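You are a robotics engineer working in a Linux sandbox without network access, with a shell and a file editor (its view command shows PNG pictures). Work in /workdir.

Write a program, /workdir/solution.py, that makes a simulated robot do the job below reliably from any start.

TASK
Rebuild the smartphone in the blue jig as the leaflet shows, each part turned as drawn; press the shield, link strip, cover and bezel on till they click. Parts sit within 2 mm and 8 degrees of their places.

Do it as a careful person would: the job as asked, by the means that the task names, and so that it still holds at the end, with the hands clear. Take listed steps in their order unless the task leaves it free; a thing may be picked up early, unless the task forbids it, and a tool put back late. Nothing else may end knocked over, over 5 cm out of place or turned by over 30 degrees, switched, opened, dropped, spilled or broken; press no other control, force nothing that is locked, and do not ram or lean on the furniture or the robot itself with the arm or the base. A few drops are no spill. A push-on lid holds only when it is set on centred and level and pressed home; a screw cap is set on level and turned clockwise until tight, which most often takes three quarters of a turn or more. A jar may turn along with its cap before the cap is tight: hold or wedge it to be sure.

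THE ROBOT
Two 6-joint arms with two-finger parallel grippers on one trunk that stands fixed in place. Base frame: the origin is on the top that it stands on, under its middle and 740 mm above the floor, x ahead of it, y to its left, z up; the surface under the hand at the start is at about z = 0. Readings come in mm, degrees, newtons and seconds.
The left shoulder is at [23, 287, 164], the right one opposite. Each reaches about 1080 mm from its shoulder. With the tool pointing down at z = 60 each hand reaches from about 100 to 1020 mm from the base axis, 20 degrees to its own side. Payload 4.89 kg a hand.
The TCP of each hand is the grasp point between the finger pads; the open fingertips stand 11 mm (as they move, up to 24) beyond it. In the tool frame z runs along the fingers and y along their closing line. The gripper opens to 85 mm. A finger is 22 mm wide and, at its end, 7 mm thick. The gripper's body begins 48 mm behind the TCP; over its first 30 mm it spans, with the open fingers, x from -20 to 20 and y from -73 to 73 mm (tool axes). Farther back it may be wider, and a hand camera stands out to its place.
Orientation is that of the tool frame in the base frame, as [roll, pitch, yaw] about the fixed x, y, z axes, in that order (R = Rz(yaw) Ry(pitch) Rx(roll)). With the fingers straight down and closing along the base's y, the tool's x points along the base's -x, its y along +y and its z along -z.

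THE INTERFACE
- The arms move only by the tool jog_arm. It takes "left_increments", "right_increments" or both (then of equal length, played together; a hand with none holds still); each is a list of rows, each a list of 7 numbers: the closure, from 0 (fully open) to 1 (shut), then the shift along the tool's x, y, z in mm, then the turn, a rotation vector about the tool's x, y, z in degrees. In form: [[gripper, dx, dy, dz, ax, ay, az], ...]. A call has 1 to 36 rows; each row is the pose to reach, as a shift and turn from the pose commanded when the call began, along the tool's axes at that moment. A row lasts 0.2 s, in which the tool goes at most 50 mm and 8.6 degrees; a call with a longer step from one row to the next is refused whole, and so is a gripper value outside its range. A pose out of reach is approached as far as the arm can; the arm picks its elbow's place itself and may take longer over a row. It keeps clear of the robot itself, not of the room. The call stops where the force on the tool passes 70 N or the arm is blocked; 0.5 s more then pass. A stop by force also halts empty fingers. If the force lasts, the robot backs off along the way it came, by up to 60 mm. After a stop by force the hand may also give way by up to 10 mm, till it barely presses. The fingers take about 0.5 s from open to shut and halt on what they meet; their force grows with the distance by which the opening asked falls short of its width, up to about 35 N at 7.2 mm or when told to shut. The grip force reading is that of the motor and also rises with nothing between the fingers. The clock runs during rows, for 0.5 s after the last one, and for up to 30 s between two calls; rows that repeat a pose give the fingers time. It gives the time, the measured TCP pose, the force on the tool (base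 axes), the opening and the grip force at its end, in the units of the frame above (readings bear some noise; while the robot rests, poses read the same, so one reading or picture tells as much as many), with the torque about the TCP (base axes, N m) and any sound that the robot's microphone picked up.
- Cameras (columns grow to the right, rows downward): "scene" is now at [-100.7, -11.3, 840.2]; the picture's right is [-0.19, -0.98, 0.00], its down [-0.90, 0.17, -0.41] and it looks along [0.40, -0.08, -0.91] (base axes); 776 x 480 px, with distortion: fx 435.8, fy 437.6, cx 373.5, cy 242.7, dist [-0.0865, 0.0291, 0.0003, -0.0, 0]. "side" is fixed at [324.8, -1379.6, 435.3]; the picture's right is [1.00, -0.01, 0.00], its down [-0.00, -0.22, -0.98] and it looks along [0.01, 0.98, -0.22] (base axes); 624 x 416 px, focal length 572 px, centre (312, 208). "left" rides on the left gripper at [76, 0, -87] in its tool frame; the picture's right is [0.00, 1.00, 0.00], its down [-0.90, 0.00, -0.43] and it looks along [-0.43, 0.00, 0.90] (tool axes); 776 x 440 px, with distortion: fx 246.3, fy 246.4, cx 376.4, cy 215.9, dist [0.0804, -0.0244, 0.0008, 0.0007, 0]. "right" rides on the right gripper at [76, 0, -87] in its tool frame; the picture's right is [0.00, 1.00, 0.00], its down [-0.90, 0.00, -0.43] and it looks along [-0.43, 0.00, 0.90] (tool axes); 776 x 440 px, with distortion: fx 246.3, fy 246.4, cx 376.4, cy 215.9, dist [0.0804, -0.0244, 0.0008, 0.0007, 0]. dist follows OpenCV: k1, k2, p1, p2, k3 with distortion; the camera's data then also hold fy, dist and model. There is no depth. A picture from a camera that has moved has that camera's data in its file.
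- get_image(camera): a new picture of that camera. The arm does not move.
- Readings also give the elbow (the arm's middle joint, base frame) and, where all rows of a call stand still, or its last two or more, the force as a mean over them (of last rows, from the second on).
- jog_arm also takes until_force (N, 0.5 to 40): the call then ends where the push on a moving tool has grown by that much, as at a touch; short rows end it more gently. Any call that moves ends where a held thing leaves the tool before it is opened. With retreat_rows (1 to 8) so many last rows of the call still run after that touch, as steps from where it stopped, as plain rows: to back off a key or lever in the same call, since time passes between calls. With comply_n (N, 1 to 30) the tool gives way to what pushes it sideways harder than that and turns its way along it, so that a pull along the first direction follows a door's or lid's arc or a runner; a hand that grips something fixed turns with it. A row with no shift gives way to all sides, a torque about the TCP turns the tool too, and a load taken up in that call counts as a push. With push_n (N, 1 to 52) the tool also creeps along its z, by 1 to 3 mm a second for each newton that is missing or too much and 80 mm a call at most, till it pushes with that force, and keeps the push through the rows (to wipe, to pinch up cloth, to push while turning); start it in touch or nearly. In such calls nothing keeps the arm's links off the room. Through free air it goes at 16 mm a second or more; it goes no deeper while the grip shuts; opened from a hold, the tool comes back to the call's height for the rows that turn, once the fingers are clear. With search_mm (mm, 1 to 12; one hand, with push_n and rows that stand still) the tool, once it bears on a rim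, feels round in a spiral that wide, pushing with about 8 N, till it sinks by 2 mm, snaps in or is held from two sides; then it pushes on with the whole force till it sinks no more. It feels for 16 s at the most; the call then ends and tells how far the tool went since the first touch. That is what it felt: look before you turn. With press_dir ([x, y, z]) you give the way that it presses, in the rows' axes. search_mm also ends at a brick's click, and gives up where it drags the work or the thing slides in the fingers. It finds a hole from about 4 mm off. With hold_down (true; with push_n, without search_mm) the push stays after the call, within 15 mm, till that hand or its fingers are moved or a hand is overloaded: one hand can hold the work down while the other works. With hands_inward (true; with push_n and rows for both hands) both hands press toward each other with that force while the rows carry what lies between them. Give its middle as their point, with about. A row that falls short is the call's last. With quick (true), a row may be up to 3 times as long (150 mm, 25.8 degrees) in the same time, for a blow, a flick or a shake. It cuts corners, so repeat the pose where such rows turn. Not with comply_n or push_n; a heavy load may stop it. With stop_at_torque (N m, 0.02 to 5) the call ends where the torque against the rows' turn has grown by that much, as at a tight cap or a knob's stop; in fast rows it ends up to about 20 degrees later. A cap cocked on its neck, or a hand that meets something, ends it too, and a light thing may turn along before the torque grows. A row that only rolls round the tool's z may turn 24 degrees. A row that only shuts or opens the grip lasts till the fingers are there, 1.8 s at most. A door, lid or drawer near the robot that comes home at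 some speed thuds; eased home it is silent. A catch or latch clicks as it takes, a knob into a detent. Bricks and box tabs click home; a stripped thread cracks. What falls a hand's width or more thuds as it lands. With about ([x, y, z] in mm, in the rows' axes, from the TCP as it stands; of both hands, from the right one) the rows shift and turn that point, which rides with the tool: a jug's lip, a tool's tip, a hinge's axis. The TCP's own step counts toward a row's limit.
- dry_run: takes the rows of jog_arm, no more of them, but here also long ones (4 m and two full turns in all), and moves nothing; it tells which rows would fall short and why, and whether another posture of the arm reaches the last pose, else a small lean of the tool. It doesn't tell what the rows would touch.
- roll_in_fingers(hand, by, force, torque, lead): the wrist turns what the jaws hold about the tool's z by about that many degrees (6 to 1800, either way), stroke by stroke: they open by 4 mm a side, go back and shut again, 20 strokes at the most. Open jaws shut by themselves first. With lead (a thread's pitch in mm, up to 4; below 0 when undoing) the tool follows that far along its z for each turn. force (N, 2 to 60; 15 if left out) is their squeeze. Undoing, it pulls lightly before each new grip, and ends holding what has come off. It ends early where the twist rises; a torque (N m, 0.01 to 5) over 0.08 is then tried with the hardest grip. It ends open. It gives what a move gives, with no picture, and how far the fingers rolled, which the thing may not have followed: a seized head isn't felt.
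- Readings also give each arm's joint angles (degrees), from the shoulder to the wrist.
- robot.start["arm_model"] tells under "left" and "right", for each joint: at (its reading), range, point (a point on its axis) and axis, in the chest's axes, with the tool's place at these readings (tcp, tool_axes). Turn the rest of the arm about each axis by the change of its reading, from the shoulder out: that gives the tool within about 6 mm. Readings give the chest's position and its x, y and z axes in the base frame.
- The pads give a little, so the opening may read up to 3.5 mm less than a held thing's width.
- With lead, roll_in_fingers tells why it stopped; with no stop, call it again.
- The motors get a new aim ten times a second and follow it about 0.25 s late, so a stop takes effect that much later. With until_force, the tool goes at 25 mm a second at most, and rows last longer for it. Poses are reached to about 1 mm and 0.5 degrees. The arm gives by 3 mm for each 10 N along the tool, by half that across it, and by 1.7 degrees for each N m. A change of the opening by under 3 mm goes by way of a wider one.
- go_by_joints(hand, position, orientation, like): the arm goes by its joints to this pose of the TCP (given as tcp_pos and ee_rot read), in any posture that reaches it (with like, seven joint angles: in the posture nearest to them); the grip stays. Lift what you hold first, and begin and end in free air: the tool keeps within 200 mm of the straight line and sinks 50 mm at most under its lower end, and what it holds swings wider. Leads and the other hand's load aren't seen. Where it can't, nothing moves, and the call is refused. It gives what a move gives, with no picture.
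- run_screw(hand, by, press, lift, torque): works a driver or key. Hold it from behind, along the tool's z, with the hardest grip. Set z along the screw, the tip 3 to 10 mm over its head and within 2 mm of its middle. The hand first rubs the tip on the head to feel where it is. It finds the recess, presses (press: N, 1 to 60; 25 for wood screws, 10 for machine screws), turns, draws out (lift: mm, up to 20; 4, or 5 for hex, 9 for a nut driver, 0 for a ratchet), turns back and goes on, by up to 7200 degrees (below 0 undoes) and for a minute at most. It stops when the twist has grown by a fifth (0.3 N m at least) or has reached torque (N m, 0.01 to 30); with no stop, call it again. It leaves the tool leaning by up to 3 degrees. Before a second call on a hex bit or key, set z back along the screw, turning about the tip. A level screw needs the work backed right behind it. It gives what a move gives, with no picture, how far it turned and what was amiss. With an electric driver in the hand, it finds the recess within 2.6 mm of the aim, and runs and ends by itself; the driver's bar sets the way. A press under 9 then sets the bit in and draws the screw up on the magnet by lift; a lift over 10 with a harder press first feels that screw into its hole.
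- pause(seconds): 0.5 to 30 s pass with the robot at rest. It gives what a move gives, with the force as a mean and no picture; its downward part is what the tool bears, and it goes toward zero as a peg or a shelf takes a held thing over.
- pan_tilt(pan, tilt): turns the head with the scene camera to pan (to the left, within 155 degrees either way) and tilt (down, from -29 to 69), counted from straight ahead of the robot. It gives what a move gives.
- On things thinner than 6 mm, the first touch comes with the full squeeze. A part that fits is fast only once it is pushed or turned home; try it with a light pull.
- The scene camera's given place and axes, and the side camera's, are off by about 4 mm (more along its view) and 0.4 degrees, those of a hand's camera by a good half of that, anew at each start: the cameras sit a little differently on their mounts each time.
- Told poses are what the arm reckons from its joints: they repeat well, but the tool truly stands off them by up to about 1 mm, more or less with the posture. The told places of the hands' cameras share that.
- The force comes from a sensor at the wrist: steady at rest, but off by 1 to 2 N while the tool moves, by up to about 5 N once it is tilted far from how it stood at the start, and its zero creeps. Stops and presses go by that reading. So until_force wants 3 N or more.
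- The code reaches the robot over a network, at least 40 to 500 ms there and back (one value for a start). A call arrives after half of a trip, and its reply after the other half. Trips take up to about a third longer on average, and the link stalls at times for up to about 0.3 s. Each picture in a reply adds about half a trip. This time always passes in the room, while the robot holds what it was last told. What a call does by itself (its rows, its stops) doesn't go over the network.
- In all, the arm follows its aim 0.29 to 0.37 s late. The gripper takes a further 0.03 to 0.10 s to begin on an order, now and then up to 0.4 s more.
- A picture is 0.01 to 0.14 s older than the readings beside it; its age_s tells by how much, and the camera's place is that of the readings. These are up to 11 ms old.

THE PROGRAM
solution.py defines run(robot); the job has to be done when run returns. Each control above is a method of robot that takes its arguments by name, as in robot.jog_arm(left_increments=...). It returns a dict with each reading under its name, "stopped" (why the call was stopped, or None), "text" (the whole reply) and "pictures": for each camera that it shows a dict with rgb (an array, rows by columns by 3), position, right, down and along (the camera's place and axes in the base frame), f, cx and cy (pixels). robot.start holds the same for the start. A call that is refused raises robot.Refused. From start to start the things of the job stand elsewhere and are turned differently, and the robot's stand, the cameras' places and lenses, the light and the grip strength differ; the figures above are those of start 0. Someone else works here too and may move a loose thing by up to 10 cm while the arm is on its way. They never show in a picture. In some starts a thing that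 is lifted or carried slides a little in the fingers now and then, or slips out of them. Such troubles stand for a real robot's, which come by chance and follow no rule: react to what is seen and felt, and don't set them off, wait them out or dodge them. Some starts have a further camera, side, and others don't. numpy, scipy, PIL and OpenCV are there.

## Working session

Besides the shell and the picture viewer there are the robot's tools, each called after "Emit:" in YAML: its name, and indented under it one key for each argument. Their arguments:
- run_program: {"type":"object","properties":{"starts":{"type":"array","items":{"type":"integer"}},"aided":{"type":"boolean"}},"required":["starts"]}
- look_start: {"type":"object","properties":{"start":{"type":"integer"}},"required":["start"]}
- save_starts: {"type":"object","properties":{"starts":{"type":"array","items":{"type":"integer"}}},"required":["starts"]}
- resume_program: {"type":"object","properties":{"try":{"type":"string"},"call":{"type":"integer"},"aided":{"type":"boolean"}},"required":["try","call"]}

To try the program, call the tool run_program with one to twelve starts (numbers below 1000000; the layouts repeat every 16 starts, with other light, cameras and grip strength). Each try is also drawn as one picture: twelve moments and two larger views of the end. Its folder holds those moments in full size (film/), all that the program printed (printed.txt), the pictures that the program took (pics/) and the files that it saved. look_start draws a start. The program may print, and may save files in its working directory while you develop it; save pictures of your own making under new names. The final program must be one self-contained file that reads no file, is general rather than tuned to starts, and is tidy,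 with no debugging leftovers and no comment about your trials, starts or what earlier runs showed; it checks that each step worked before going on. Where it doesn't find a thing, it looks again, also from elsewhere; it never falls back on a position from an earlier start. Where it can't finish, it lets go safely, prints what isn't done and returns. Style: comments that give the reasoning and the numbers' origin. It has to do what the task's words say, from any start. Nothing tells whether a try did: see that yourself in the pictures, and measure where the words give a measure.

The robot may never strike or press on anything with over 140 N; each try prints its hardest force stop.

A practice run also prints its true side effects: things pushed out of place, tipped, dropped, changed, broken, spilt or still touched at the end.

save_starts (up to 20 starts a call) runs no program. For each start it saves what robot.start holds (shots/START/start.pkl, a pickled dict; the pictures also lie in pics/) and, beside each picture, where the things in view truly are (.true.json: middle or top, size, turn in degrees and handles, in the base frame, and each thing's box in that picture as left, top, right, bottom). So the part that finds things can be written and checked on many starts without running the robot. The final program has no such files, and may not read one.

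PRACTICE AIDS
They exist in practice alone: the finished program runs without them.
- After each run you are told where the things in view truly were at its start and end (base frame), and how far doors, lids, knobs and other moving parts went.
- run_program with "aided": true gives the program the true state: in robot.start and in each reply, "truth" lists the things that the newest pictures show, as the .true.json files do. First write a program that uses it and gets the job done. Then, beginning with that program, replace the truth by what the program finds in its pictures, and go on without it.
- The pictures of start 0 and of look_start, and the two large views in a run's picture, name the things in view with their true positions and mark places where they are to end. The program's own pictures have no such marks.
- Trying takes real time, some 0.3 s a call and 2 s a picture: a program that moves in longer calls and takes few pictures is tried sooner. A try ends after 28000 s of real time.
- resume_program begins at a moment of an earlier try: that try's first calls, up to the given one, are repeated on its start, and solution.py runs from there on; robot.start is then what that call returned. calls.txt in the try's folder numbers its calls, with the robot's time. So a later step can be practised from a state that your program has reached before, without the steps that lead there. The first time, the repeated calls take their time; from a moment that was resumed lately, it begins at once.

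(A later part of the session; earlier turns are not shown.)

```bash
cd /workdir; cat src/g_work.py
```

```text
# ---- The work of one hand ----

TRAVEL = 66  # TCP height for travel: the fingertips pass 19 mm over the frame's floor
CHECK_POSES = [down(u, 35, 42, 90) for u in (-90, 90)]  # each shows the whole phone, 72 degrees apart


def spot(plan, part):
    """The pose of an upright part in a plan of its top. True matches come to 0.6 to 0.95; in the lower
    half of that range, no other part of about its size may match better."""
    def best(p):
        return plan.matches([p.faces], np.median(plan.rgb, (0, 1)), p.period, detail=20, rim=3)[0]
    alike, H = best(part)
    note(" spot", round(alike, 2), six(H)[[0, 1, 2, 5]])
    if alike < 0.5:
        raise NotThere("it is not to be seen there")
    for rival in PARTS:
        if alike < 0.8 and rival is not part and 0.5 < rival.radius / part.radius < 2:
            other, R = best(rival)
            if other > alike and norm(R[:2, 3] - H[:2, 3]) < max(part.radius, rival.radius):
                raise NotThere(f"what lies there looks more like the {rival.name}")
    return raised(H, -part.hi[2])


class Hand(Arm):
    """An arm at work on the phone."""

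    def __init__(self, robot, side):
        super().__init__(robot, side)
        self.frame = None  # the frame's floor, as this arm reckons it
        self.bodies = []  # what the fingers have to keep clear of
        self.source = None  # while a part is held: the tool's pose at which it was taken
        self.tried = []  # the tool's poses in the grips that have failed on the present part

    def calibrate(self, F):
        """Feel the height of the frame's floor, then fit the frame and the camera's mount to
        seven views. Half a turn of the wrist tells a shifted camera from a shifted frame, and
        the views from the sides tell a turned camera from a shifted one."""
        self.set_opening(85)
        self.go(F @ down(0, 30, 110, 90), 400)
        alike, F = Plan([self.look()], F[:2, 3], F[2, 3], (240, 240), 1).matches([JIG], WOOD, detail=60)[0]
        note("jig", alike, six(F))
        if alike < 0.4:
            raise NotThere("the jig is not there")
        self.set_opening(0)
        above = F @ down(-5.5, -11.5, 42, 90)  # over the battery's pad, 0.1 thick, where the floor has no ribs
        self.go(raised(above, -8), TRAVEL)
        if not self.touch(20):
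            raise Trouble("the frame's floor was not felt")
        F = at_height(F, self.T[2, 3] - tip(0) - 0.1)
        self.lift(above)
        views = []
        for u, v, heading in ((-90, 35, 90), (0, 35, 90), (90, 35, 90),
                              (65, 0, 0), (0, 0, 0), (-65, 0, 180), (0, 0, 180)):
            self.set_opening(0 if heading == 90 else 85)
            self.go(F @ down(u, v, 42, heading))
            views.append(self.look())
        # The big dark pads pull the fit in from afar, the ribs then sharpen it. The spreads are the
        # cameras' told errors, and those of the first match.
        for faces, blurs in ((PADS, (6, 5, 4, 3, 2, 1.5)), (FRAME, (1.2, 1, 0.8, 0.8))):
            def poses(x):
                mount = self.mount @ pose(x[:3], x[3:6])
                return [inv(view.tool @ mount) @ F @ flat(x[6], x[7], 0, x[8]) for view in views]
            x = fit(views, faces, poses, [3, 3, 3, 0.5, 0.5, 0.5, 5, 5, 5], blurs)
            self.mount, F = self.mount @ pose(x[:3], x[3:6]), F @ flat(x[6], x[7], 0, x[8])
        self.frame = F
        for view in views:
            view.T = view.tool @ self.mount
        singly = [refine([view], FRAME, F, [2, 2, 0, 0, 0, 2], blurs=(1.5, 1)) for view in views]
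        scatter = max(norm((S - F)[:3, 3]) for S in singly)
        note("scatter", scatter)
        if scatter > 1:
            raise NotThere("the views of the frame do not agree")
        note("mount", six(self.mount).round(3).tolist(), "frame", six(F).round(3).tolist())

    def gets_to(self, T, G):
        """Whether the arm reaches T, near a part at G, clear of the leaflet. That stands 85 or more
        behind the jig's middle, and behind the mats, and leans back by 27 degrees."""
        x, _, z = apply(T, np.vstack([HAND, (0, 0, tip(0))])).T
        return (x - 0.45 * z).max() < max(self.frame[0, 3] + 75, G[0, 3] + 45) and self.reaches(T, TRAVEL)

    def view_from_above(self, part, G, heading, sides=()):
        """Views straight down on the part and from so far to its sides, as many as the arm reaches.
        The camera rides 76 behind the tool; a big part needs more distance to fit in beside the fingers."""
        def reached(poses):
            return [T for T in poses if self.gets_to(T, G)]
        best = []
        for turn in (0, 90, -90, 180):
            top = down(*G[:2, 3], TRAVEL + part.radius / 2, heading + turn) @ pose((part.radius / 2 - 70, 0, 0))
            if len(best) <= len(sides) and reached([top]):
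                best = max(best, reached([top @ pose((0, side, 0)) for side in sides]) + [top], key=len)
        views = []
        for T in best:
            with suppress(OutOfReach):  # a view is as good from a little short of its place
                self.go(T, TRAVEL)
            views.append(self.look())
        if len(views) < 1 + bool(sides):
            raise NotThere("the camera does not get over it")
        return views

    def overlook(self, G):
        """A view of the phone, the table in front of it and the way from G, for comparing with later.
        The camera is 300 over the table and sees 125 back from the tool, and far ahead and to the sides."""
        u = apply(inv(self.frame), G[:3, 3])[0]
        self.set_opening(85)
        for v in (-50, -10, 30):
            T = self.frame @ down(u / 2, v, 195, 90)
            if self.reaches(T, TRAVEL):
                break
        self.go(T, TRAVEL)
        return self.look()

    def measure(self, part, G):
        """The pose of a part on its post, from a view straight down and a slanted one from over its grasp."""
        self.set_opening(part.width + 24)
        views = self.view_from_above(part, G, heading_of(G @ part.grasp()))
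        plan = Plan(views, G[:2, 3], G[2, 3] + part.hi[2], [2 * part.radius + 40] * 2, 0.7)
        H = part.turned_near(spot(plan, part), yaw_of(G))
        self.go(at_height(H @ part.grasp(), TRAVEL))
        views.append(self.look())
        H = refine(views, part.faces, H, [3, 3, 3, 0, 0, 5 * (part.period > 1)], **from_afar(part))
        note(part.name, "at", six(H)[[0, 1, 2, 5]], true(views[1], part))
        if abs(H[2, 3] - G[2, 3]) > 4:  # half a post's height
            raise NotThere("it is not on its post")
        return at_height(H, G[2, 3])

    def examine(self, part, G, change, within):
        """The pose of a part that lies anyhow within so far of G, and a score for it. After each
        grip that has failed, the views are taken from another side."""
        self.set_opening(85)
        heading = 180 * (G[0, 3] > self.frame[0, 3] - 10) + 60 * len(self.tried)
        views = self.view_from_above(part, G, heading, (-55, 55))
        note(" truly", true(views[-1], part))
        score, H = Search(part, G, within, views, self.bodies, change).best(self.frame[2, 3])
        note(part.name, "found at", apply(H, part.middle), round(yaw_of(H)), "tilt", round(np.degrees(np.arccos(np.clip(H[2, 2], -1, 1)))), "score", score)
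        if part in (STRIP, SHIELD) and H[2, 2] < 0:  # their two sides look alike
            H = H @ part.turned_over()
        if part is SHIELD and H[2, 2] > 0.7 and not shows_vents(views, H):
            H = H @ part.turned_over()
        return score, part.turned_near(H, yaw_of(self.frame))

    def slip(self, grip):
        """How far the held part lies from its place in the grip, along the tool's y and z."""
        return fit([self.look()], grip.part.faces, lambda x: [inv(self.mount) @ pose((0, *x)) @ grip.held],
                   [1, 2], inner=True)

    def check_grip(self, grip):
        """The fingers are told to close 2.5 more than the part lets them, so the opening shows if it is there."""
        if abs(self.width - grip.width) > 1.3:
            note("   WIDTH", self.width, grip.width)
            raise Trouble("it is not in the fingers")

    def reach_down(self, grip, G, beyond):
        """Bring the open fingers round the part at G and so far beyond, feeling the way; returns by how
        much they fall short."""
        T = G @ inv(grip.held)
        near = raised(T, 7)
        self.set_opening(grip.width + 6)
        self.go(raised(near, 20 * (beyond > 0)), TRAVEL)
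        self.play(self.line(self.aim, near, 4) + self.line(near, raised(T, -beyond), 1.4), until_force=4)
        note("   TOUCHED" * bool(self.reply["stopped"]), self.T[2, 3] - T[2, 3], self.force)
        return self.T[2, 3] - T[2, 3]

    def choose_grip(self, part, G):
        """The best grip that the arm can take and that is not like one which has failed."""
        def like(T, S, mm):
            parallel = abs(T[:3, 1] @ S[:3, 1]) > 0.9 and T[:3, 2] @ S[:3, 2] > 0.95
            return parallel and norm(apply(T - S, (0, 0, tip(0)))) < mm
        beyond_reach = []
        for grip in ways_to_grip(part, G, self.bodies):
            T, seat = G @ inv(grip.held), self.frame @ part.seat
            failed = any(like(T, S, 5) for S in self.tried)
            if failed or any(like(T, S, 25) and T[:3, 1] @ S[:3, 1] > 0 for S in beyond_reach):
                continue
            if self.gets_to(T, G) and (not grip.ready or self.gets_to(seat @ inv(grip.held), seat)):
                self.tried.append(T)
                note(" way: tips", apply(inv(grip.held), (0, 0, tip(grip.width))), "w", grip.width, "lean", round(lean_of(T)), "->", round(grip.lean()), grip.ready)
                return grip
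            beyond_reach.append(T)
        self.tried = []
        self.drag(part, G)
        raise Trouble("the fingers find no room round it")

    def drag(self, part, G):
        """Draw the part 20 towards the most open ground, under a light press of the shut fingers."""
        top = np.append(apply(G, part.middle)[:2], apply(G, part.box())[:, 2].max())
        def room(angle):
            return headroom(self.bodies, apply(flat(*top, angle), [(x, 0, 0) for x in (15, 25, 35)]), 11).sum()
        way = flat(*top, max(range(0, 360, 45), key=room))
        T = way @ down(4, 0, tip(0), 90 if way[1, 0] < 0 else -90)  # its narrow side leads; the camera is behind
        if self.gets_to(T, G):
            with self.bearing_on(T, (0, 0, tip(0))) as touches:
                note(" DRAGGED", top, way[:2, 0], touches)
                if touches:
                    self.play([self.aim] * 4 + self.line(self.aim, shifted(self.aim, 20 * way[:3, 0]), 1.5),
                              push_n=3, comply_n=8)

    def take(self, part, G, on_post):
        """Grip the part at G; returns the grip. Off its post, the fingers go down till they touch,
        or are 2 below the part."""
        grip = Grip(part, inv(part.grasp()), part.width) if on_post else self.choose_grip(part, G)
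        tips = apply(G @ inv(grip.held), finger_points(grip.width, 0))[:, 2].min()
        if self.reach_down(grip, G, 0 if on_post else np.clip(tips + 2 - apply(G, part.box())[:, 2].min(), 1.5, 4)) > 2:
            raise Trouble("the fingers met something on their way round it")
        self.open_to(grip.width - 2.5)  # about 12 N
        self.check_grip(grip)
        self.source, self.clicked, self.tried = self.aim, False, []
        off = (inv(self.T) @ G - grip.held)[:3, 3]
        note(" grip", self.width, grip.width, self.force, "off", off)
        grip.held = shifted(grip.held, off * (1, 0, 1))  # the pads centre and square it
        grip.seen_at = self.slip(grip)
        return grip

    def carry(self, grip, G):
        """Bring the part to G, 4 mm over whatever is near, so that a fall would be short."""
        def skimming(T):
            points = apply(T, grip.points())
            room = min(headroom(self.bodies, points, 45).min() - 4, points[:, 2].min() - self.frame[2, 3])
            return raised(T, -room)
        T = G @ inv(grip.held)
        up, across = skimming(self.aim), [skimming(S) for S in self.swing(self.aim, T, 30)]
        self.follow(self.line(self.aim, up) + [up] + across + self.line(across[-1], T) + [T] * 2)
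        self.check_grip(grip)
        slid = self.slip(grip) - grip.seen_at
        note(" in hand", grip.seen_at, slid, self.width, true(VIEWS[-1], grip.part), six(self.T @ grip.held)[[0, 1, 2, 5]])
        if 1 < slid[1] < 4 and abs(slid[0]) < 0.5:  # the pads keep it centred, or the fit has gone astray
            note("   SLID")
            grip.held = shifted(grip.held, (0, 0, slid[1]))

    def release(self, grip, wider):
        """Open by so much, and rise clear of the part."""
        self.check_grip(grip)
        self.open_to(grip.width + wider)
        self.source = None
        self.play(self.line(self.aim, raised(self.aim, 12)))

    def place(self, grip):
        """Let the part drop into its pocket from as low as the fingers get: no finger fits in beside it."""
        def lowest():
            T = self.frame @ raised(grip.part.seat, 1.5) @ inv(grip.held)
            fingers = apply(T, finger_points(grip.width, 1.5))
            room = min(headroom(self.bodies, fingers, 0).min(), fingers[:, 2].min() - self.frame[2, 3] - RIM)
            return raised(T, max(0, 0.3 - room))
        self.carry(grip, raised(lowest(), 5) @ grip.held)
        T = lowest()
        self.lift(T)
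        self.trim(T, grip.held[:3, 3], 0.55)
        note(" release at", six(inv(self.frame @ grip.part.seat) @ self.T @ grip.held), self.force)
        self.release(grip, 3)

    def set_aside(self, grip):
        """Set the part down on the bare table in front of the jig, as near upright as the hand can lean;
        returns its place. One that was upside down lands just past its edge, and tips over or stands."""
        lean, part = np.clip(grip.lean(), *LEANS), grip.part
        spots = apply(self.frame, [(u, v, TABLE) for v in (-125, -145, -165) for u in (0, -20, 20, -40, 40)])
        room = sum(headroom(self.bodies[1:], spots, margin) > 0 for margin in part.radius + np.arange(0, 31, 10))
        for place, turn in product(spots[np.argsort(-room, kind="stable")][:4], (0, 45, -45, 90, -90, 135, -135, 180)):
            T = down(*place, heading_of(self.aim) + turn) @ pose(turn=(0, lean, 0))
            T = T @ pose(-apply(grip.held, part.middle))
            T = raised(T, 5 - headroom(self.bodies, apply(T, grip.points()), 3).min())
            # With the fingers pointing back at the arm's base, its forearm would come down to the table.
            inward = T[:2, 2] @ (self.axis - T[:2, 3]) / norm(self.axis - T[:2, 3])
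            if inward < 0.3 and apply(T, grip.points())[:, 2].min() < place[2] + 8 and self.gets_to(T, T):
                self.carry(grip, T @ grip.held)
                self.touch(6, 4, 1.4)
                note(" aside", place, round(heading_of(T)), round(lean), self.force)
                self.release(grip, 8)
                self.rise()
                return flat(*place)
        raise Trouble("there is no free place to set it down")

    def inspect(self, part, fitted=None):
        """Where the part lies against its seat. A push may have shifted the frame in the jig: given
        the parts fitted so far, the frame is first measured anew by what they leave uncovered."""
        views = []
        self.set_opening(0)
        for T in CHECK_POSES:
            self.go(self.frame @ T, TRAVEL)
            views.append(self.look())
        if fitted is not None and COVER not in fitted + [part]:
            covered = [apply(self.frame @ p.seat, p.box(1)) for p in fitted + [part]]
            F = refine([view.without(covered) for view in views], FRAME, self.frame, [0.5, 0.5, 0, 0, 0, 0.5],
                       blurs=(1, 0.8, 0.8))
            note(" frame moved", six(inv(self.frame) @ F)[[0, 1, 5]])
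            self.frame = F
        seat = self.frame @ part.seat
        # The strip is too narrow to show a roll.
        off = inv(seat) @ refine(views, part.faces, seat, [2, 2, 2, 4, 4 * (part is not STRIP), 4], inner=True,
                                 blurs=np.geomspace(3, LENS_BLUR, 12), haste=1.6)
        note(" lies", six(off), "rise", part.errors(off)[:4, 2], true(views[0], part))
        return off

    @contextmanager
    def bearing_on(self, T, point):
        """Bring the shut fingers down near T, and afterwards up again; gives whether `point` on them touches."""
        self.set_opening(0)
        above = self.frame @ at_height(down(*apply(inv(self.frame) @ T, point), heading_of(inv(self.frame) @ T)), 45)
        self.go(above, TRAVEL)
        self.play(self.line(above, raised(T, 8)) + [raised(T, 3.5)] * 3)
        yield self.touch(8)
        self.lift(above)

    def nudge(self, part, off):
        """Drag a part towards its seat with an edge of the shut fingers.

        Friction alone often fails to pull a part off a rib. So the fingers lean by 20 degrees and
        set their low edge down just outside the part: their end then wedges it inward."""
        # Push at the corner that has farthest to go, and away from the side that rides high.
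        reach = np.maximum(part.hi[:2] - (9, 6), 0)
        spots = np.array([(a * reach[0], b * reach[1], 0) for a in (-1, 1) for b in (-1, 1)])
        rises = part.errors(off)[:4, 2]
        uphill = np.array([rises @ (-1, -1, 1, 1), rises @ (-1, 1, -1, 1), 0]) / 2
        ways = (spots - apply(off, spots)) * (1, 1, 0) - 0.5 * uphill
        k, axis = np.unravel_index(np.argmax(np.abs(ways)), ways.shape)
        point, inward = spots[k] + (0, 0, part.shoulder), np.eye(3)[axis] * np.sign(ways[k, axis])
        way = ways[k] * (min(norm(ways[k]), 2) + 1.5) / norm(ways[k])  # 1.5 is lost in the arm's give
        if part not in CLICKS:  # those have no pocket to stop them, and are dragged by their top
            point[axis], way = -inward[axis] * (part.hi[axis] + 1.5), way + 2 * inward
        T = self.frame @ pose(turn=20 * np.cross(inward, (0, 0, 1))) @ down(0, 0, 0, 90)
        edge = (11 * inward[1], 7 * inward[0], tip(0))
        T = shifted(T, apply(self.frame @ part.seat @ off, point) - apply(T, edge))
        with self.bearing_on(T, edge) as touches:
            if touches:  # if not, the part has most likely slid home before the fingers
                end = shifted(self.aim, self.frame[:3, :3] @ way)
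                self.play([self.aim] * 4 + self.line(self.aim, end, 0.5) + [end] * 3,
                          push_n=4, press_dir=(-self.aim[2, :3]).tolist())
            note(" NUDGED", point, ways[k], touches)

    def click(self, part):
        """Press the part with the flat of the shut fingers, no harder than it takes; True once it has clicked."""
        u, v, home, heading = CLICKS[part]
        with self.bearing_on(self.frame @ down(u, v, home + 1 + tip(0), heading), (0, 0, tip(0))) as touches:
            note(" touch", touches, self.clicked)
            for force in (6, 9, 12):
                if touches and not self.clicked:
                    self.play([self.aim] * 6, push_n=force)
                    note(" press", force, self.T[2, 3] - tip(0) - self.frame[2, 3] - home, self.clicked)
        return self.clicked

    def seat(self, part, fitted):
        """See that the part which was let go is home, and help it there; True if it is. A part that rides
        on a rib has a corner 1.8 too high; one that is over 4.5 off has to be picked up again."""
        for nudges in range(6):
            off = self.inspect(part, fitted if nudges else None)
            errors = np.abs(part.errors(off))
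            if errors[4:, :2].max() < 2 and self.click(part) if part in CLICKS else errors[:4, 2].max() < 1.1:
                return True
            if nudges == 5 or norm(off[:2, 3]) > 4.5:
                return False
            self.nudge(part, off)

    def slide_in(self, grip):
        """Put the SIM tray's nose into the slot, let go, and push the tray home from behind.
        The frame's wall is at u = -30. Where the nose meets it, the neighbouring places are tried."""
        def nose_at(u, dv=0, dz=0):
            return self.frame @ flat(u - 11, TRAY.seat[1, 3] + dv, TRAY.seat[2, 3] + dz)
        self.carry(grip, nose_at(-35, 0, 3))
        held = grip.held
        for dv, dz in ((0, 0), (0, 0.6), (0, -0.6), (-0.8, 0), (0.8, 0), (0, 1.2), (0, -1.2)):
            before, inside_slot = (nose_at(u, dv, dz) @ inv(held) for u in (-33, -19))
            self.lift(before)
            self.trim(before, held[:3, 3])
            self.play(self.line(self.aim, inside_slot, 0.7) + [inside_slot] * 2, until_force=4)
            self.check_grip(grip)
            nose = apply(inv(self.frame) @ self.T @ held, (11, 0, 0))
            note(" nose", dv, dz, nose, self.force)
            if nose[0] > -23:
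                break
            self.play(self.line(self.aim, shifted(self.aim, self.frame[:3, 0] * (-33 - nose[0])), 2))
        else:
            raise Trouble("it does not go into its slot")
        self.open_to(TRAY.width + 6)
        self.source = None
        behind, home = (self.frame @ down(u, TRAY.seat[1, 3], tip(0) - 2, 0) for u in (-58, -40))
        self.lift(behind)
        self.open_to(0)
        self.play(self.line(behind, home, 0.7), until_force=5)
        note(" pushed", apply(inv(self.frame) @ self.T, (-11, 0, tip(0))), self.force)
        self.play(self.line(self.aim, behind, 4))
        self.rise()
        self.go(self.frame @ down(-30, 95, 40, 90), TRAVEL)
        cap = self.frame @ TRAY.seat @ flat(-9.9, 0, 2.3)
        plan = Plan([self.look()], cap[:2, 3], cap[2, 3], (26, 26), 0.25)
        redness = np.log((plan.rgb[..., 0] + 1) / (plan.rgb[..., 1:].max(2) + 1))
        red = np.argwhere(redness > max(redness.max() - 0.45, 0)) * plan.step + plan.corner - cap[:2, 3]
        note(" cap", len(red) * plan.step ** 2, red.mean(0), redness.max())
        if len(red) * plan.step ** 2 < 5 or (np.abs(red.mean(0) @ cap[:2, :2]) > (1.3, 4)).any():
            raise Trouble("its red cap is not at the frame's wall")

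    def rise(self):
        """Up to the height for travel, with the fingers straight down."""
        self.lift(down(*self.aim[:2, 3], max(self.aim[2, 3], TRAVEL), heading_of(self.aim)))

    def let_go(self):
        """Open the hand and rise; a part that it still holds goes back to where it was taken."""
        if self.source is not None:
            self.rise()
            if self.width > 85 * (1 - self.grip) + 1:
                with suppress(Trouble):
                    self.go(raised(self.source, 7), TRAVEL)
                    self.touch(6.5, 4, 1.4)
        self.source = None
        self.open_to(self.width + 6)
        self.rise()
```

```bash
cd /workdir; cat src/h_job.py | head -420
```

```text
# ---- The job ----

SURE = 0.5  # a true pose mostly scores 0.6 to 0.95, a wrong one less than this
ATTEMPTS = 12  # for each part; turning one over takes two or three


class Job:
    def __init__(self, robot):
        self.robot = robot
        self.left, self.right = Hand(robot, "left"), Hand(robot, "right")
        self.hand, self.fitted, self.mats = None, [], []  # the hand in use, the parts that are home, the mats
        self.sightings = []  # (part, pose) for all that looked like a part in the first survey
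        self.places, self.posts = {}, {}  # each part's last known pose, and its pose on its post
        self.before = None  # a hand, and its view of the table with the present part where that was first found
        self.stuck = False  # whether the present part lies by its seat and will not go home

    def use(self, hand):
        """One arm works at a time; the other waits folded back, out of its way."""
        if hand is not self.hand:
            if self.hand:
                self.hand.withdraw()
                self.hand.park()
            self.hand = hand
            hand.withdraw()
        return hand

    def hand_for(self, T):
        """Take into use a hand that reaches T, if one does. It starts from over the jig: from
        elsewhere the way may pass too near the other arm."""
        for hand in (self.hand, self.right if self.hand is self.left else self.left):
            if norm((self.use(hand).aim - hand.frame)[:3, 3]) > 150:
                hand.go(hand.frame @ down(0, 0, 100, 90), TRAVEL)
            if hand.reaches(T, TRAVEL):
                return hand
        raise NotThere("neither hand reaches it")

    def find_jig(self):
        """The frame's floor, some 23 over the table, as the head camera sees it from one of three directions."""
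        for pan, tilt in ((-10, 62), (15, 55), (-35, 55)):
            self.robot.pan_tilt(pan=pan, tilt=tilt)
            picture = self.robot.get_image(camera="scene")["pictures"]["scene"]
            plan = Plan([View(picture, np.eye(4), told_pose(picture))], (400, 0), 23, (700, 1200), 2)
            alike, F = plan.matches([JIG], WOOD, detail=28)[0]
            note("scene", alike, six(F))
            if alike > 0.5:
                return F
        raise GivingUp("the blue jig is not to be seen")

    def prepare(self):
        """Clear the head camera's view, find and measure the frame with each arm, and see where the parts are."""
        for hand in (self.left, self.right):
            hand.settle(hand.T)
            hand.stand(0, HIGH)  # drawn in first: at full stretch the swing would meet the side wall
            hand.park()
        F = self.find_jig()
        for hand in (self.right, self.left):
            try:
                self.use(hand).calibrate(F)
            except NotThere:
                hand.withdraw()
                hand.park()
                self.hand = None
                self.use(hand).calibrate(self.find_jig())
        self.take_stock(self.survey([-20]))

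    def survey(self, rows):
        """Views of the table on both sides of the jig from above, in rows so far beyond the jig."""
        hand, views = self.use(self.left), []
        x, y = hand.frame[:2, 3]
        hand.set_opening(85)
        for k, dx in enumerate(rows):
            for dy in np.arange(300, -381, -85)[::(-1) ** k]:
                T = down(x + dx, y + dy, 120, -90)
                if hand.reaches(T, 120):
                    hand.go(T, 120)
                    views.append(hand.look())
        return views

    def plan(self, views, z, step):
        """The level z from the frame's floor, as far round the jig as the arms work."""
        F = self.left.frame
        return Plan(views, F[:2, 3] - 30, F[2, 3] + z, (500, 900), step)

    def take_stock(self, views):
        """Find the two mats, and share out the places on them among the parts, the surest matches first."""
        F, found = self.left.frame, []
        for M, w, h in self.plan(views, MAT_TOP, 2).mats(F[0, 3] + 170):
            note("mat", six(M)[[0, 1, 5]], w, h)
            self.mats.append(slab(M, w, h, TABLE - MAT_TOP, 0))
            # The parts lie about square on their mat, which also tells which way up a symmetric one is.
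            yaw = yaw_of(F) + wrap(yaw_of(M) - yaw_of(F), 180)
            plan = Plan(views, M[:2, 3], F[2, 3] + POST + 3.5, (320, 320), 1)
            found += [(alike, part, flat(*G[:2, 3], F[2, 3] + POST, yaw)) for part in PARTS
                      for alike, G in plan.matches([part.faces], MAT, 20, 10, detail=17, start=yaw - 7)
                      if inside(self.mats[-1][:, :2], G[None, :2, 3]) > 8]
        self.sightings = [match[1:] for match in best_first(found)]
        for part, G in self.sightings:
            if part not in self.places and not any(p.covers(H, G) for p, H in self.places.items()):
                self.places[part] = G
                note("stock", part.name, six(G)[[0, 1, 5]], true_any(part))
        self.posts = dict(self.places)

    def bodies(self, part):
        """All that is known to stand on the table but the part itself. A post is half as wide as its part."""
        F = self.hand.frame
        posts = [slab(G, *(p.hi - p.lo)[:2] / 2 + 1, MAT_TOP - POST, 0) for p, G in self.posts.items()]
        others = [body for p, G in self.places.items() if p is not part
                  for body in p.bodies(F @ p.seat if p in self.fitted else G)]
        return jig_bodies(F) + self.mats + posts + others

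    def near_guesses(self, part):
        """Where the table has changed since the part was first found, and where it was last: each as a
        pose, the change, and the least score at which something there passes for the part."""
        last = self.places.get(part)
        if not self.before:
            yield from [] if last is None else [(last, None, 0.4)]
            return
        hand, before, gone = self.before
        self.use(hand).set_opening(85)
        hand.go(before.tool, TRAVEL)
        way = np.vstack([gone[:, :2], last[:2, 3], hand.frame[:2, 3]])
        change = Change(before, hand.look(), (way.min(0) + way.max(0)) / 2, hand.frame[2, 3] + POST,
                        np.ptp(way, axis=0) + 280, gone)
        if not change.unmoved:
            for G in sorted(change.places(self.bodies(part)), key=lambda G: norm((G - last)[:2, 3]) > 25):
                yield G, change, 0.1
        yield last, change, 0.1 if change.unmoved else 0.3

    def far_guesses(self, part):
        """Other places where the first survey showed something like the part, and where new surveys do."""
        if not self.before:
            emptied = [(p, self.posts[p]) for p in self.fitted + [part] if p in self.posts]
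            for G in [G for p, G in self.sightings if p is part and not any(q.covers(H, G) for q, H in emptied)][:3]:
                self.places[part] = self.posts[part] = G
                yield G, None, SURE
        for rows in ([-20], [-110, 40]):
            plan = self.plan(self.survey(rows), POST, 1.2)
            others = [G for p, G in self.places.items() if p is not part and p not in self.fitted]
            found = [G for _, G in plan.matches([part.faces], MAT, part.period, 8)]
            for G in sorted(found, key=lambda G: any(norm(G[:2, 3] - H[:2, 3]) < 8 for H in others))[:3]:
                yield G, None, SURE

    def look_for(self, part, G, change):
        """What a close look near G shows of the part: a score, its pose, whether it is on its post, and
        the hand with its view of the table."""
        note("guess", part.name, six(G)[[0, 1, 5]])
        if G[0, 3] > max([self.left.frame[0, 3] + 80] + [mat[:, 0].max() for mat in self.mats]):
            raise NotThere("that is where the leaflet stands, with pictures of all the parts")
        hand = self.hand_for(at_height(G @ part.grasp(), 40))
        hand.bodies = self.bodies(part)
        view = None if self.before else hand.overlook(G)
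        if G is self.posts.get(part):
            with suppress(NotThere):
                return 1.0, hand.measure(part, G), True, hand, view
        # A change marks the part to within 15; one that is not where it was left may have tipped farther.
        within = part.radius / 3 + (24 if G is self.places.get(part) else 15)
        return *hand.examine(part, G, change, within), False, hand, view

    def locate(self, part):
        """The part's pose, whether that is sure, and whether it is on its post; the hand that reaches it
        is then in use. A doubtful sighting counts only when no nearby place shows a better one, and once
        three grips have failed, no place at all."""
        found = []
        for guesses in (self.near_guesses(part), self.far_guesses(part)):
            for G, change, least in guesses:
                with suppress(NotThere, ValueError):  # the latter from a fit that has nothing to hold on to
                    found += [seen for seen in [self.look_for(part, G, change)] if seen[0] >= least]
                if found and found[-1][0] >= SURE:
                    break
            if found and (found[-1][0] >= SURE or len(self.left.tried + self.right.tried) != 3):
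                break
        if not found:
            raise GivingUp(f"the {part.name} is nowhere to be seen")
        score, G, on_post, hand, view = best_first(found)[0]
        self.use(hand)
        self.places[part], self.before = G, self.before or (hand, view, apply(G, part.box(3)))
        if on_post:
            self.posts[part] = G
        return G, score >= SURE, on_post

    def attempt(self, part):
        """One go at the part; True once it is home. One that is not held fit for the phone is set down anew."""
        G, sure, on_post = self.locate(part)
        hand = self.hand
        seat = hand.frame @ part.seat
        beside_seat = G[2, 2] > 0.7 and np.abs(part.errors(inv(seat) @ G)[:, :2]).max() < 4
        if part is TRAY or self.stuck or not beside_seat:
            if part is STRIP and self.stuck:
                G = G @ part.turned_over()  # the likeliest reason why it did not click
            grip, self.stuck = hand.take(part, G, on_post), False
            if not (grip.ready and sure):
                self.places[part] = hand.set_aside(grip)
                return False
            (hand.slide_in if part is TRAY else hand.place)(grip)
        if part is not TRAY and not hand.seat(part, self.fitted):
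            self.stuck = True
            raise Trouble("it does not sit in its place")
        return True

    def install(self, part):
        """Go at the part till it is home."""
        self.before, self.stuck = None, False
        for hand in (self.left, self.right):
            hand.clicked, hand.tried = False, []
        for _ in range(ATTEMPTS):
            try:
                if self.attempt(part):
                    self.fitted.append(part)
                    return
            except Trouble as trouble:
                print(f"{part.name}: {trouble}")
                note("TROUBLE", str(trouble)[:150])
                self.hand.let_go()
        raise GivingUp(f"the {part.name} could not be fitted")


def run(robot):
    job = Job(robot)
    try:
        job.prepare()
        for part in PARTS:
            job.install(part)
        print("The phone is rebuilt.")
    except (GivingUp, Trouble, robot.Refused) as reason:
        print(f"Stopped: {reason}. Not fitted:", ", ".join(p.name for p in PARTS if p not in job.fitted))
    if job.hand:
        with suppress(Trouble, robot.Refused):
            job.hand.let_go()
            job.hand.withdraw()
```

```bash
cd /workdir; cat src/d_arm.py; cat src/f_grip.py
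```

```text
# ---- Moving an arm ----

class GivingUp(Exception):
    """The job cannot go on."""


class Trouble(Exception):
    """A step did not work, and may be tried again."""


class OutOfReach(Trouble):
    """The arm fell short of a pose."""


class NotThere(Trouble):
    """What was looked for is not where it seemed to be."""


# Fingertips beyond the TCP against the opening, measured by touching the table.
TIP_REACH = ((0, 8.9, 17.5, 25.7, 34.3, 47.2, 59.1, 72.3, 85.1),
             (23.9, 24.3, 24.2, 23.85, 23.0, 21.4, 19.15, 15.6, 11.0))
HIGH = 430  # well over the leaflet, the tallest thing on the table (265)


def tip(width):
    """How far the fingertips stand beyond the TCP at this opening."""
    return float(np.interp(width, *TIP_REACH))


class Arm:
    """One arm: T is the tool's measured pose, `aim` the commanded one, from which the rows count."""

    def __init__(self, robot, side):
        self.robot, self.side = robot, side
        self.axis = np.array(robot.start["arm_model"][side]["point"][0][:2])
        self.grip, self.clicked = 0.0, False
        self.read(robot.start)
        self.aim = self.T.copy()
        self.mount = inv(self.T) @ told_pose(robot.start["pictures"][side])

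    def read(self, reply):
        self.reply = reply
        self.T = pose(reply[self.side + "_tcp_pos"])
        self.T[:3, :3] = Rotation.from_euler("xyz", reply[self.side + "_ee_rot"], degrees=True).as_matrix()
        self.force = np.array(reply[self.side + "_force"], float)
        self.width = reply[self.side + "_width"]
        for sounds in re.findall(r"^heard:(.*)", reply.get("text", ""), re.M):
            note("   HEARD", sounds, reply["t"], self.force)
            for sound in re.findall("snap|pop", sounds):  # a catch snaps as it takes, and pops as it lets go
                self.clicked = sound == "snap"

    def rows(self, poses):
        rows, last = [], np.zeros(3)
        for S in inv(self.aim) @ np.array(poses):
            turn = turn_of(S)
            if norm(turn - last) > 270:  # past half a turn the rotation vector would jump to its far end
                turn *= 1 - 360 / norm(turn)
            rows.append([float(v) for v in (self.grip, *S[:3, 3], *turn)])
            last = turn
        return {self.side + "_increments": rows}

    def play(self, poses, **options):
        """Run through the poses, one a row; returns why it stopped, if it did."""
        for k in range(0, len(poses), 36):
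            self.read(self.robot.jog_arm(**self.rows(poses[k:k + 36]), **options))
            self.aim = poses[k:k + 36][-1]
            if self.reply["stopped"]:
                self.aim = self.T.copy()
                return self.reply["stopped"]
        return None

    def line(self, A, B, step=40.0):
        """Poses straight from A to B; 40 and 8 degrees a row keep within the robot's 50 and 8.6."""
        turn = turn_of(inv(A) @ B)
        n = int(max(1, np.ceil(norm(B[:3, 3] - A[:3, 3]) / step), np.ceil(norm(turn) / 8)))
        return [shifted(A @ pose(turn=turn * k / n), (B[:3, 3] - A[:3, 3]) * k / n) for k in range(1, n + 1)]

    def swing(self, A, B, step=40.0):
        """From A to B. The wrist turns the way that keeps it within half a turn of the arm's own
        direction, and a long swing goes round the arm's base, which a straight line would cut."""
        def polar(T):
            d = T[:2, 3] - self.axis
            bearing = np.degrees(np.arctan2(d[1], d[0]))
            lean = turn_of(inv(down(0, 0, 0, heading_of(T))) @ T)
            return np.array([norm(d), bearing, T[2, 3], bearing + wrap(heading_of(T) - bearing), *lean])
        a, b = polar(A), polar(B)
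        length = norm([b[0] - a[0], max(a[0], b[0]) * np.radians(b[1] - a[1]), b[2] - a[2]])
        n = int(max(1, np.ceil(length / step), np.ceil((abs(b[3] - a[3]) + norm(b[4:] - a[4:])) / 8)))
        poses = []
        for k in range(1, n + 1):
            r, bearing, z, heading, *lean = a + (b - a) * k / n
            xy = self.round_base(r, bearing) if abs(b[1] - a[1]) > 75 else A[:2, 3] + (B - A)[:2, 3] * k / n
            poses.append(down(*xy, z, heading) @ pose(turn=lean))
        return poses

    def round_base(self, r, bearing):
        return self.axis + r * np.array([np.cos(np.radians(bearing)), np.sin(np.radians(bearing))])

    def route(self, T, over):
        """Up to the height `over`, across, and down to T."""
        A, B = at_height(self.aim, max(over, self.aim[2, 3])), at_height(T, max(over, T[2, 3]))
        poses = self.line(self.aim, A) if A[2, 3] > self.aim[2, 3] + 0.5 else []
        poses += self.swing(A, B)
        return poses + self.line(poses[-1], T) + [T] * 2

    def reaches(self, T, over):
        """Whether the arm would get to T; the route is thinned to the 36 rows of one call."""
        poses = self.route(T, over)
        text = self.robot.dry_run(**self.rows(poses[::-1 - len(poses) // 36][::-1]))["text"]
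        note("   short" * ("fall short" in text), T[:3, 3].round(), round(heading_of(T)), text[text.find("(row"):][:70])
        return "fall short" not in text

    def go(self, T, over=0.0):
        self.follow(self.route(T, over))

    def follow(self, poses):
        """Run through the poses in free air, and see that the tool got to the last."""
        T, stopped = poses[-1], self.play(poses)
        if not stopped and 1.5 < norm(self.T[:3, 3] - T[:3, 3]) < 10:
            note("   DRIFT", self.T[:3, 3] - T[:3, 3])
            self.settle(T)
        if stopped:
            raise Trouble(f"the {self.side} hand was stopped: {stopped}")
        if norm(self.T[:3, 3] - T[:3, 3]) > 3:
            self.aim = self.T.copy()
            raise OutOfReach(f"the {self.side} hand did not get to {T[:3, 3].round()}")

    def lift(self, T):
        """Rise to T from a touch."""
        above = at_height(self.aim, T[2, 3])
        self.play(self.line(self.aim, above) + self.line(above, T))
        self.settle(T)

    def settle(self, T):
        """Rows count from the robot's own aim, which is not told and which stops and presses
        change by a bit. A move by the joints is the one call that sets it outright."""
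        try:
            self.read(self.robot.go_by_joints(
                hand=self.side, position=T[:3, 3].tolist(), like=self.reply[self.side + "_joint angles"],
                orientation=Rotation.from_matrix(T[:3, :3]).as_euler("xyz", degrees=True).tolist()))
            self.aim = T.copy()
        except self.robot.Refused:
            note("   REFUSED")
            self.aim = self.T.copy()

    def trim(self, goal, point, near=0.45):
        """Bring `point` (tool frame) to where it is when the tool stands at `goal`.

        The arm moves in steps of 1 mm and 0.5 degrees, and each step of 1 mm scatters by 0.2 mm.
        So it bobs until chance leaves it near, and leans to cover the rest: 0.2 mm a step."""
        def miss():
            return apply(goal, point) - apply(self.T, point)
        for _ in range(12):
            if np.abs(miss()).max() <= near:
                break
            self.play([raised(goal, 1.5)] * 2 + [goal] * 3)
        for _ in range(2):
            lever = self.T[:3, :3] @ point
            lean = np.degrees(np.cross(lever, miss() * [1, 1, 0]) / (lever @ lever))
            lean = np.clip(lean, -1.5, 1.5)  # more would tilt the part against its pocket
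            lean[2] = wrap(yaw_of(goal) - yaw_of(self.T))
            if np.abs(lean).max() < 0.3:
                break
            self.play([pose(self.T[:3, 3]) @ pose(turn=lean) @ pose(-self.T[:3, 3]) @ self.T] * 3)
        return miss()

    def set_opening(self, width):
        """The opening that the next rows ask for."""
        self.grip = float(np.clip(1 - width / 85, 0, 1))

    def open_to(self, width):
        self.set_opening(width)
        self.play([self.aim] * 3)

    def touch(self, depth, force=3.0, step=0.7):
        """Go down by at most `depth`; True at a touch."""
        return self.creep(raised(self.aim, -depth), force, step)

    def creep(self, T, force, step):
        """Go straight to T unless something is felt on the way; True if it is."""
        return bool(self.play(self.line(self.aim, T, step), until_force=force))

    def look(self):
        """A picture from this hand, less the fingers, their links and the gripper's body, each boxed generously."""
        view = View(self.robot.get_image(camera=self.side)["pictures"][self.side], self.T.copy(), self.mount)
        w = self.width / 2
        for s in (1, -1):
            finger = [(-0.3, tip(self.width) + 0.5), (8, tip(self.width) + 0.5), (-0.3, -22), (22, -22)]
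            links = [(w - 6, -22), (w + 22, -22), (10, -70), (75, -70)]
            view.hidden.append(apply(self.T, [(x, s * (w + y), z) for x in (-12, 12) for y, z in finger]))
            view.hidden.append(apply(self.T, [(x, s * y, z) for x in (-20, 20) for y, z in links]))
        view.hidden.append(apply(self.T, [(x, y, z) for x in (-38, 38) for y in (-40, 40) for z in (-70, -50)]))
        return view

    def stand(self, bearing, over):
        """Go high up to the given bearing from the arm's base, counted outward from straight ahead.
        At 420 from that base the hand clears the side wall and the robot itself all the way round."""
        bearing *= 1 if self.side == "left" else -1
        self.go(down(*self.round_base(420, bearing), HIGH, bearing), over)

    def withdraw(self):
        """Up to over the jig, which keeps the arm in front of the leaflet and well within its reach."""
        self.stand(-55, min(self.aim[2, 3] + 90, HIGH))

    def park(self):
        """Fold back, out of the other arm's way."""
        self.stand(150, HIGH)


# ---- Gripping a part that has left its post ----

# Heights from the frame's floor: the table, the mats, the jig's base plate, the parts' posts, the frame's rim.
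TABLE, MAT_TOP, PLATE, POST, RIM = -23, -18, -17, -9.5, 3.5


def slab(T, w, h, z0, z1):
    return apply(T, block(0, 0, w, h, z0, z1, GREY)[0][0])


def jig_bodies(F):
    """The table, the jig's base plate and four corner stops, and the frame."""
    stops = [slab(F @ flat(a * u, b * v), w, h, PLATE, RIM) for a in (-1, 1) for b in (-1, 1)
             for u, v, w, h in ((33.5, 62.5, 7, 21), (26.5, 69.5, 21, 7))]
    return ([slab(F, 3000, 3000, TABLE - 740, TABLE), slab(F, 96, 160, TABLE, PLATE)] + stops
            + [apply(F, corners) for corners, _ in FRAME])


def headroom(bodies, points, margin):
    """How high each of the points is over the tops of the bodies, each widened by `margin`."""
    ground, xy = np.full(points.shape[:-1], -np.inf).ravel(), points.reshape(-1, 3)[:, :2]
    lo, hi = xy.min(0) - margin, xy.max(0) + margin
    for body in bodies:
        if (body[:, :2].max(0) > lo).all() and (body[:, :2].min(0) < hi).all():
            under = inside(body[:, :2], xy) > -margin
            ground[under] = np.maximum(ground[under], body[:, 2].max())
    return points[..., 2] - ground.reshape(points.shape[:-1])


def finger_points(width, gap):
    """Points on the fingers' ends (22 x 7) and sloping backs while they close from `gap` a side to `width`."""
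    section = [(y, 0) for y in np.linspace(0.5, gap + 7, 5)] + [(gap + 7 + h / 3, h) for h in (7, 14, 21)]
    return np.array([(x, s * (width / 2 + y), tip(width) - h) for x in np.linspace(-11, 11, 9) for y, h in section
                     for s in (1, -1)])


# Outer corners of the gripper's body, its base, the wrist and the camera, in the tool's frame.
HAND = np.array([(a * x, b * y, z) for x, y, z in ((20, 73, -48), (38, 40, -78), (58, 58, -165))
                 for a in (-1, 0, 1) for b in (-1, 0, 1)] + [(100, y, -72) for y in (-22, 22)])
LEANS = (-35, 60)  # about the closing line, camera down and camera up: all of HAND stays 25 over the fingertips


class Grip:
    """A way to hold a part: its pose in the tool's frame and the opening.
    It is `ready` if the part can go straight from it into the phone."""

    def __init__(self, part, held, width, ready=True):
        self.part, self.held, self.width, self.ready = part, held, width, ready

    def points(self):
        """The outline of the hand with the part, in the tool's frame."""
        return np.vstack([finger_points(self.width, 1.5), apply(self.held, self.part.box()), HAND])

    def lean(self):
        """The tool's lean at which the part is upright."""
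        return np.degrees(np.arctan2(self.held[0, 2], -self.held[2, 2]))


def side_points(part, across, width):
    """Points on the part's blocks that are `width` wide along the direction `across` and thick enough
    to grip, seen along that direction: one for each half square millimetre."""
    along = np.cross(across, (0, 0, 1))
    return np.array([s * along + (0, 0, z) for corners, _ in part.faces
                     if np.ptp(corners[:, 2]) > 1 and np.ptp(corners @ across) > width - 0.8
                     for s in np.arange((corners @ along).min() + 0.5, (corners @ along).max())
                     for z in np.arange(corners[:, 2].min() + 0.25, corners[:, 2].max(), 0.5)])


def bite(points, width):
    """The area of a side, given by its points in the tool's frame, that the pads cover."""
    return 0.5 * np.sum((np.abs(points[:, 0]) < 11) & (points[:, 2] < tip(width) - 0.2))


def ways_to_grip(part, G, bodies):
    """The grips for a part that lies anyhow at G, the best first.

    A grip is the better the more of the part's side the pads cover, also if the things round it
    stand 1.5 nearer than thought; the nearer to upright the part can be set down from it; and the
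    less it differs from the part's usual one."""
    ways, lowest = [], apply(G, part.box())[:, 2].min() - 1
    for turn in range(0, 360, 30 if part is MOTOR else 90):
        S = part.grasp() @ flat(yaw=turn)
        usual = turn % 180 == 0 or part is MOTOR
        width = part.width if usual else np.abs(S[:3, 1]) @ (part.hi - part.lo)
        y = (G @ S)[:3, 1]
        if width > 78 or abs(y[2]) > 0.55:  # too wide to open round, or so steep that the gripper's side would touch
            continue
        side = apply(G, side_points(part, S[:3, 1], width))
        upright = down(*apply(G, (*S[:2, 3] * usual, part.middle[2])), np.degrees(np.arctan2(-y[0], y[1])))
        upright = upright @ pose(turn=(-np.degrees(np.arcsin(y[2])), 0, 0))
        square = -Grip(part, inv(upright) @ G, width).lean()
        for lean in {0, round(np.clip(square, LEANS[0], 45)), LEANS[0] if abs(square) > 60 else 0}:
            for x in range(-2 * int(part.radius / 2) - 14, int(part.radius) + 15, 2):
                T = upright @ pose((x, 0, 0), (0, lean, 0)) @ pose((0, 0, -tip(width)))
                points = apply(T, np.vstack([finger_points(width, 3), HAND]))
                rooms = [min(headroom(bodies, points, margin).min(), points[:, 2].min() - lowest)
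                         for margin in (0, 1.5)]
                tools = [raised(T, -room) for room in rooms]
                bites = [bite(apply(inv(T), side), width) for T in tools]
                grip = Grip(part, inv(tools[0]) @ G, width)
                grip.ready = abs(grip.lean()) < 15 and (part is not TRAY or turn == 0 and abs(x) <= 2)
                left = abs(grip.lean() - np.clip(grip.lean(), *LEANS))
                merit = (np.sqrt(np.minimum(np.array(bites) / min(len(side) / 2, 25), 1)).mean() + 0.4 * grip.ready
                         - 0.006 * left - 1.0 * (left > 95) - 0.01 * abs(x) - 0.002 * abs(lean) - 0.05 * (turn > 0))
                if bites[0] >= 1:
                    ways.append((merit, grip))
    return [grip for _, grip in best_first(ways)]
```

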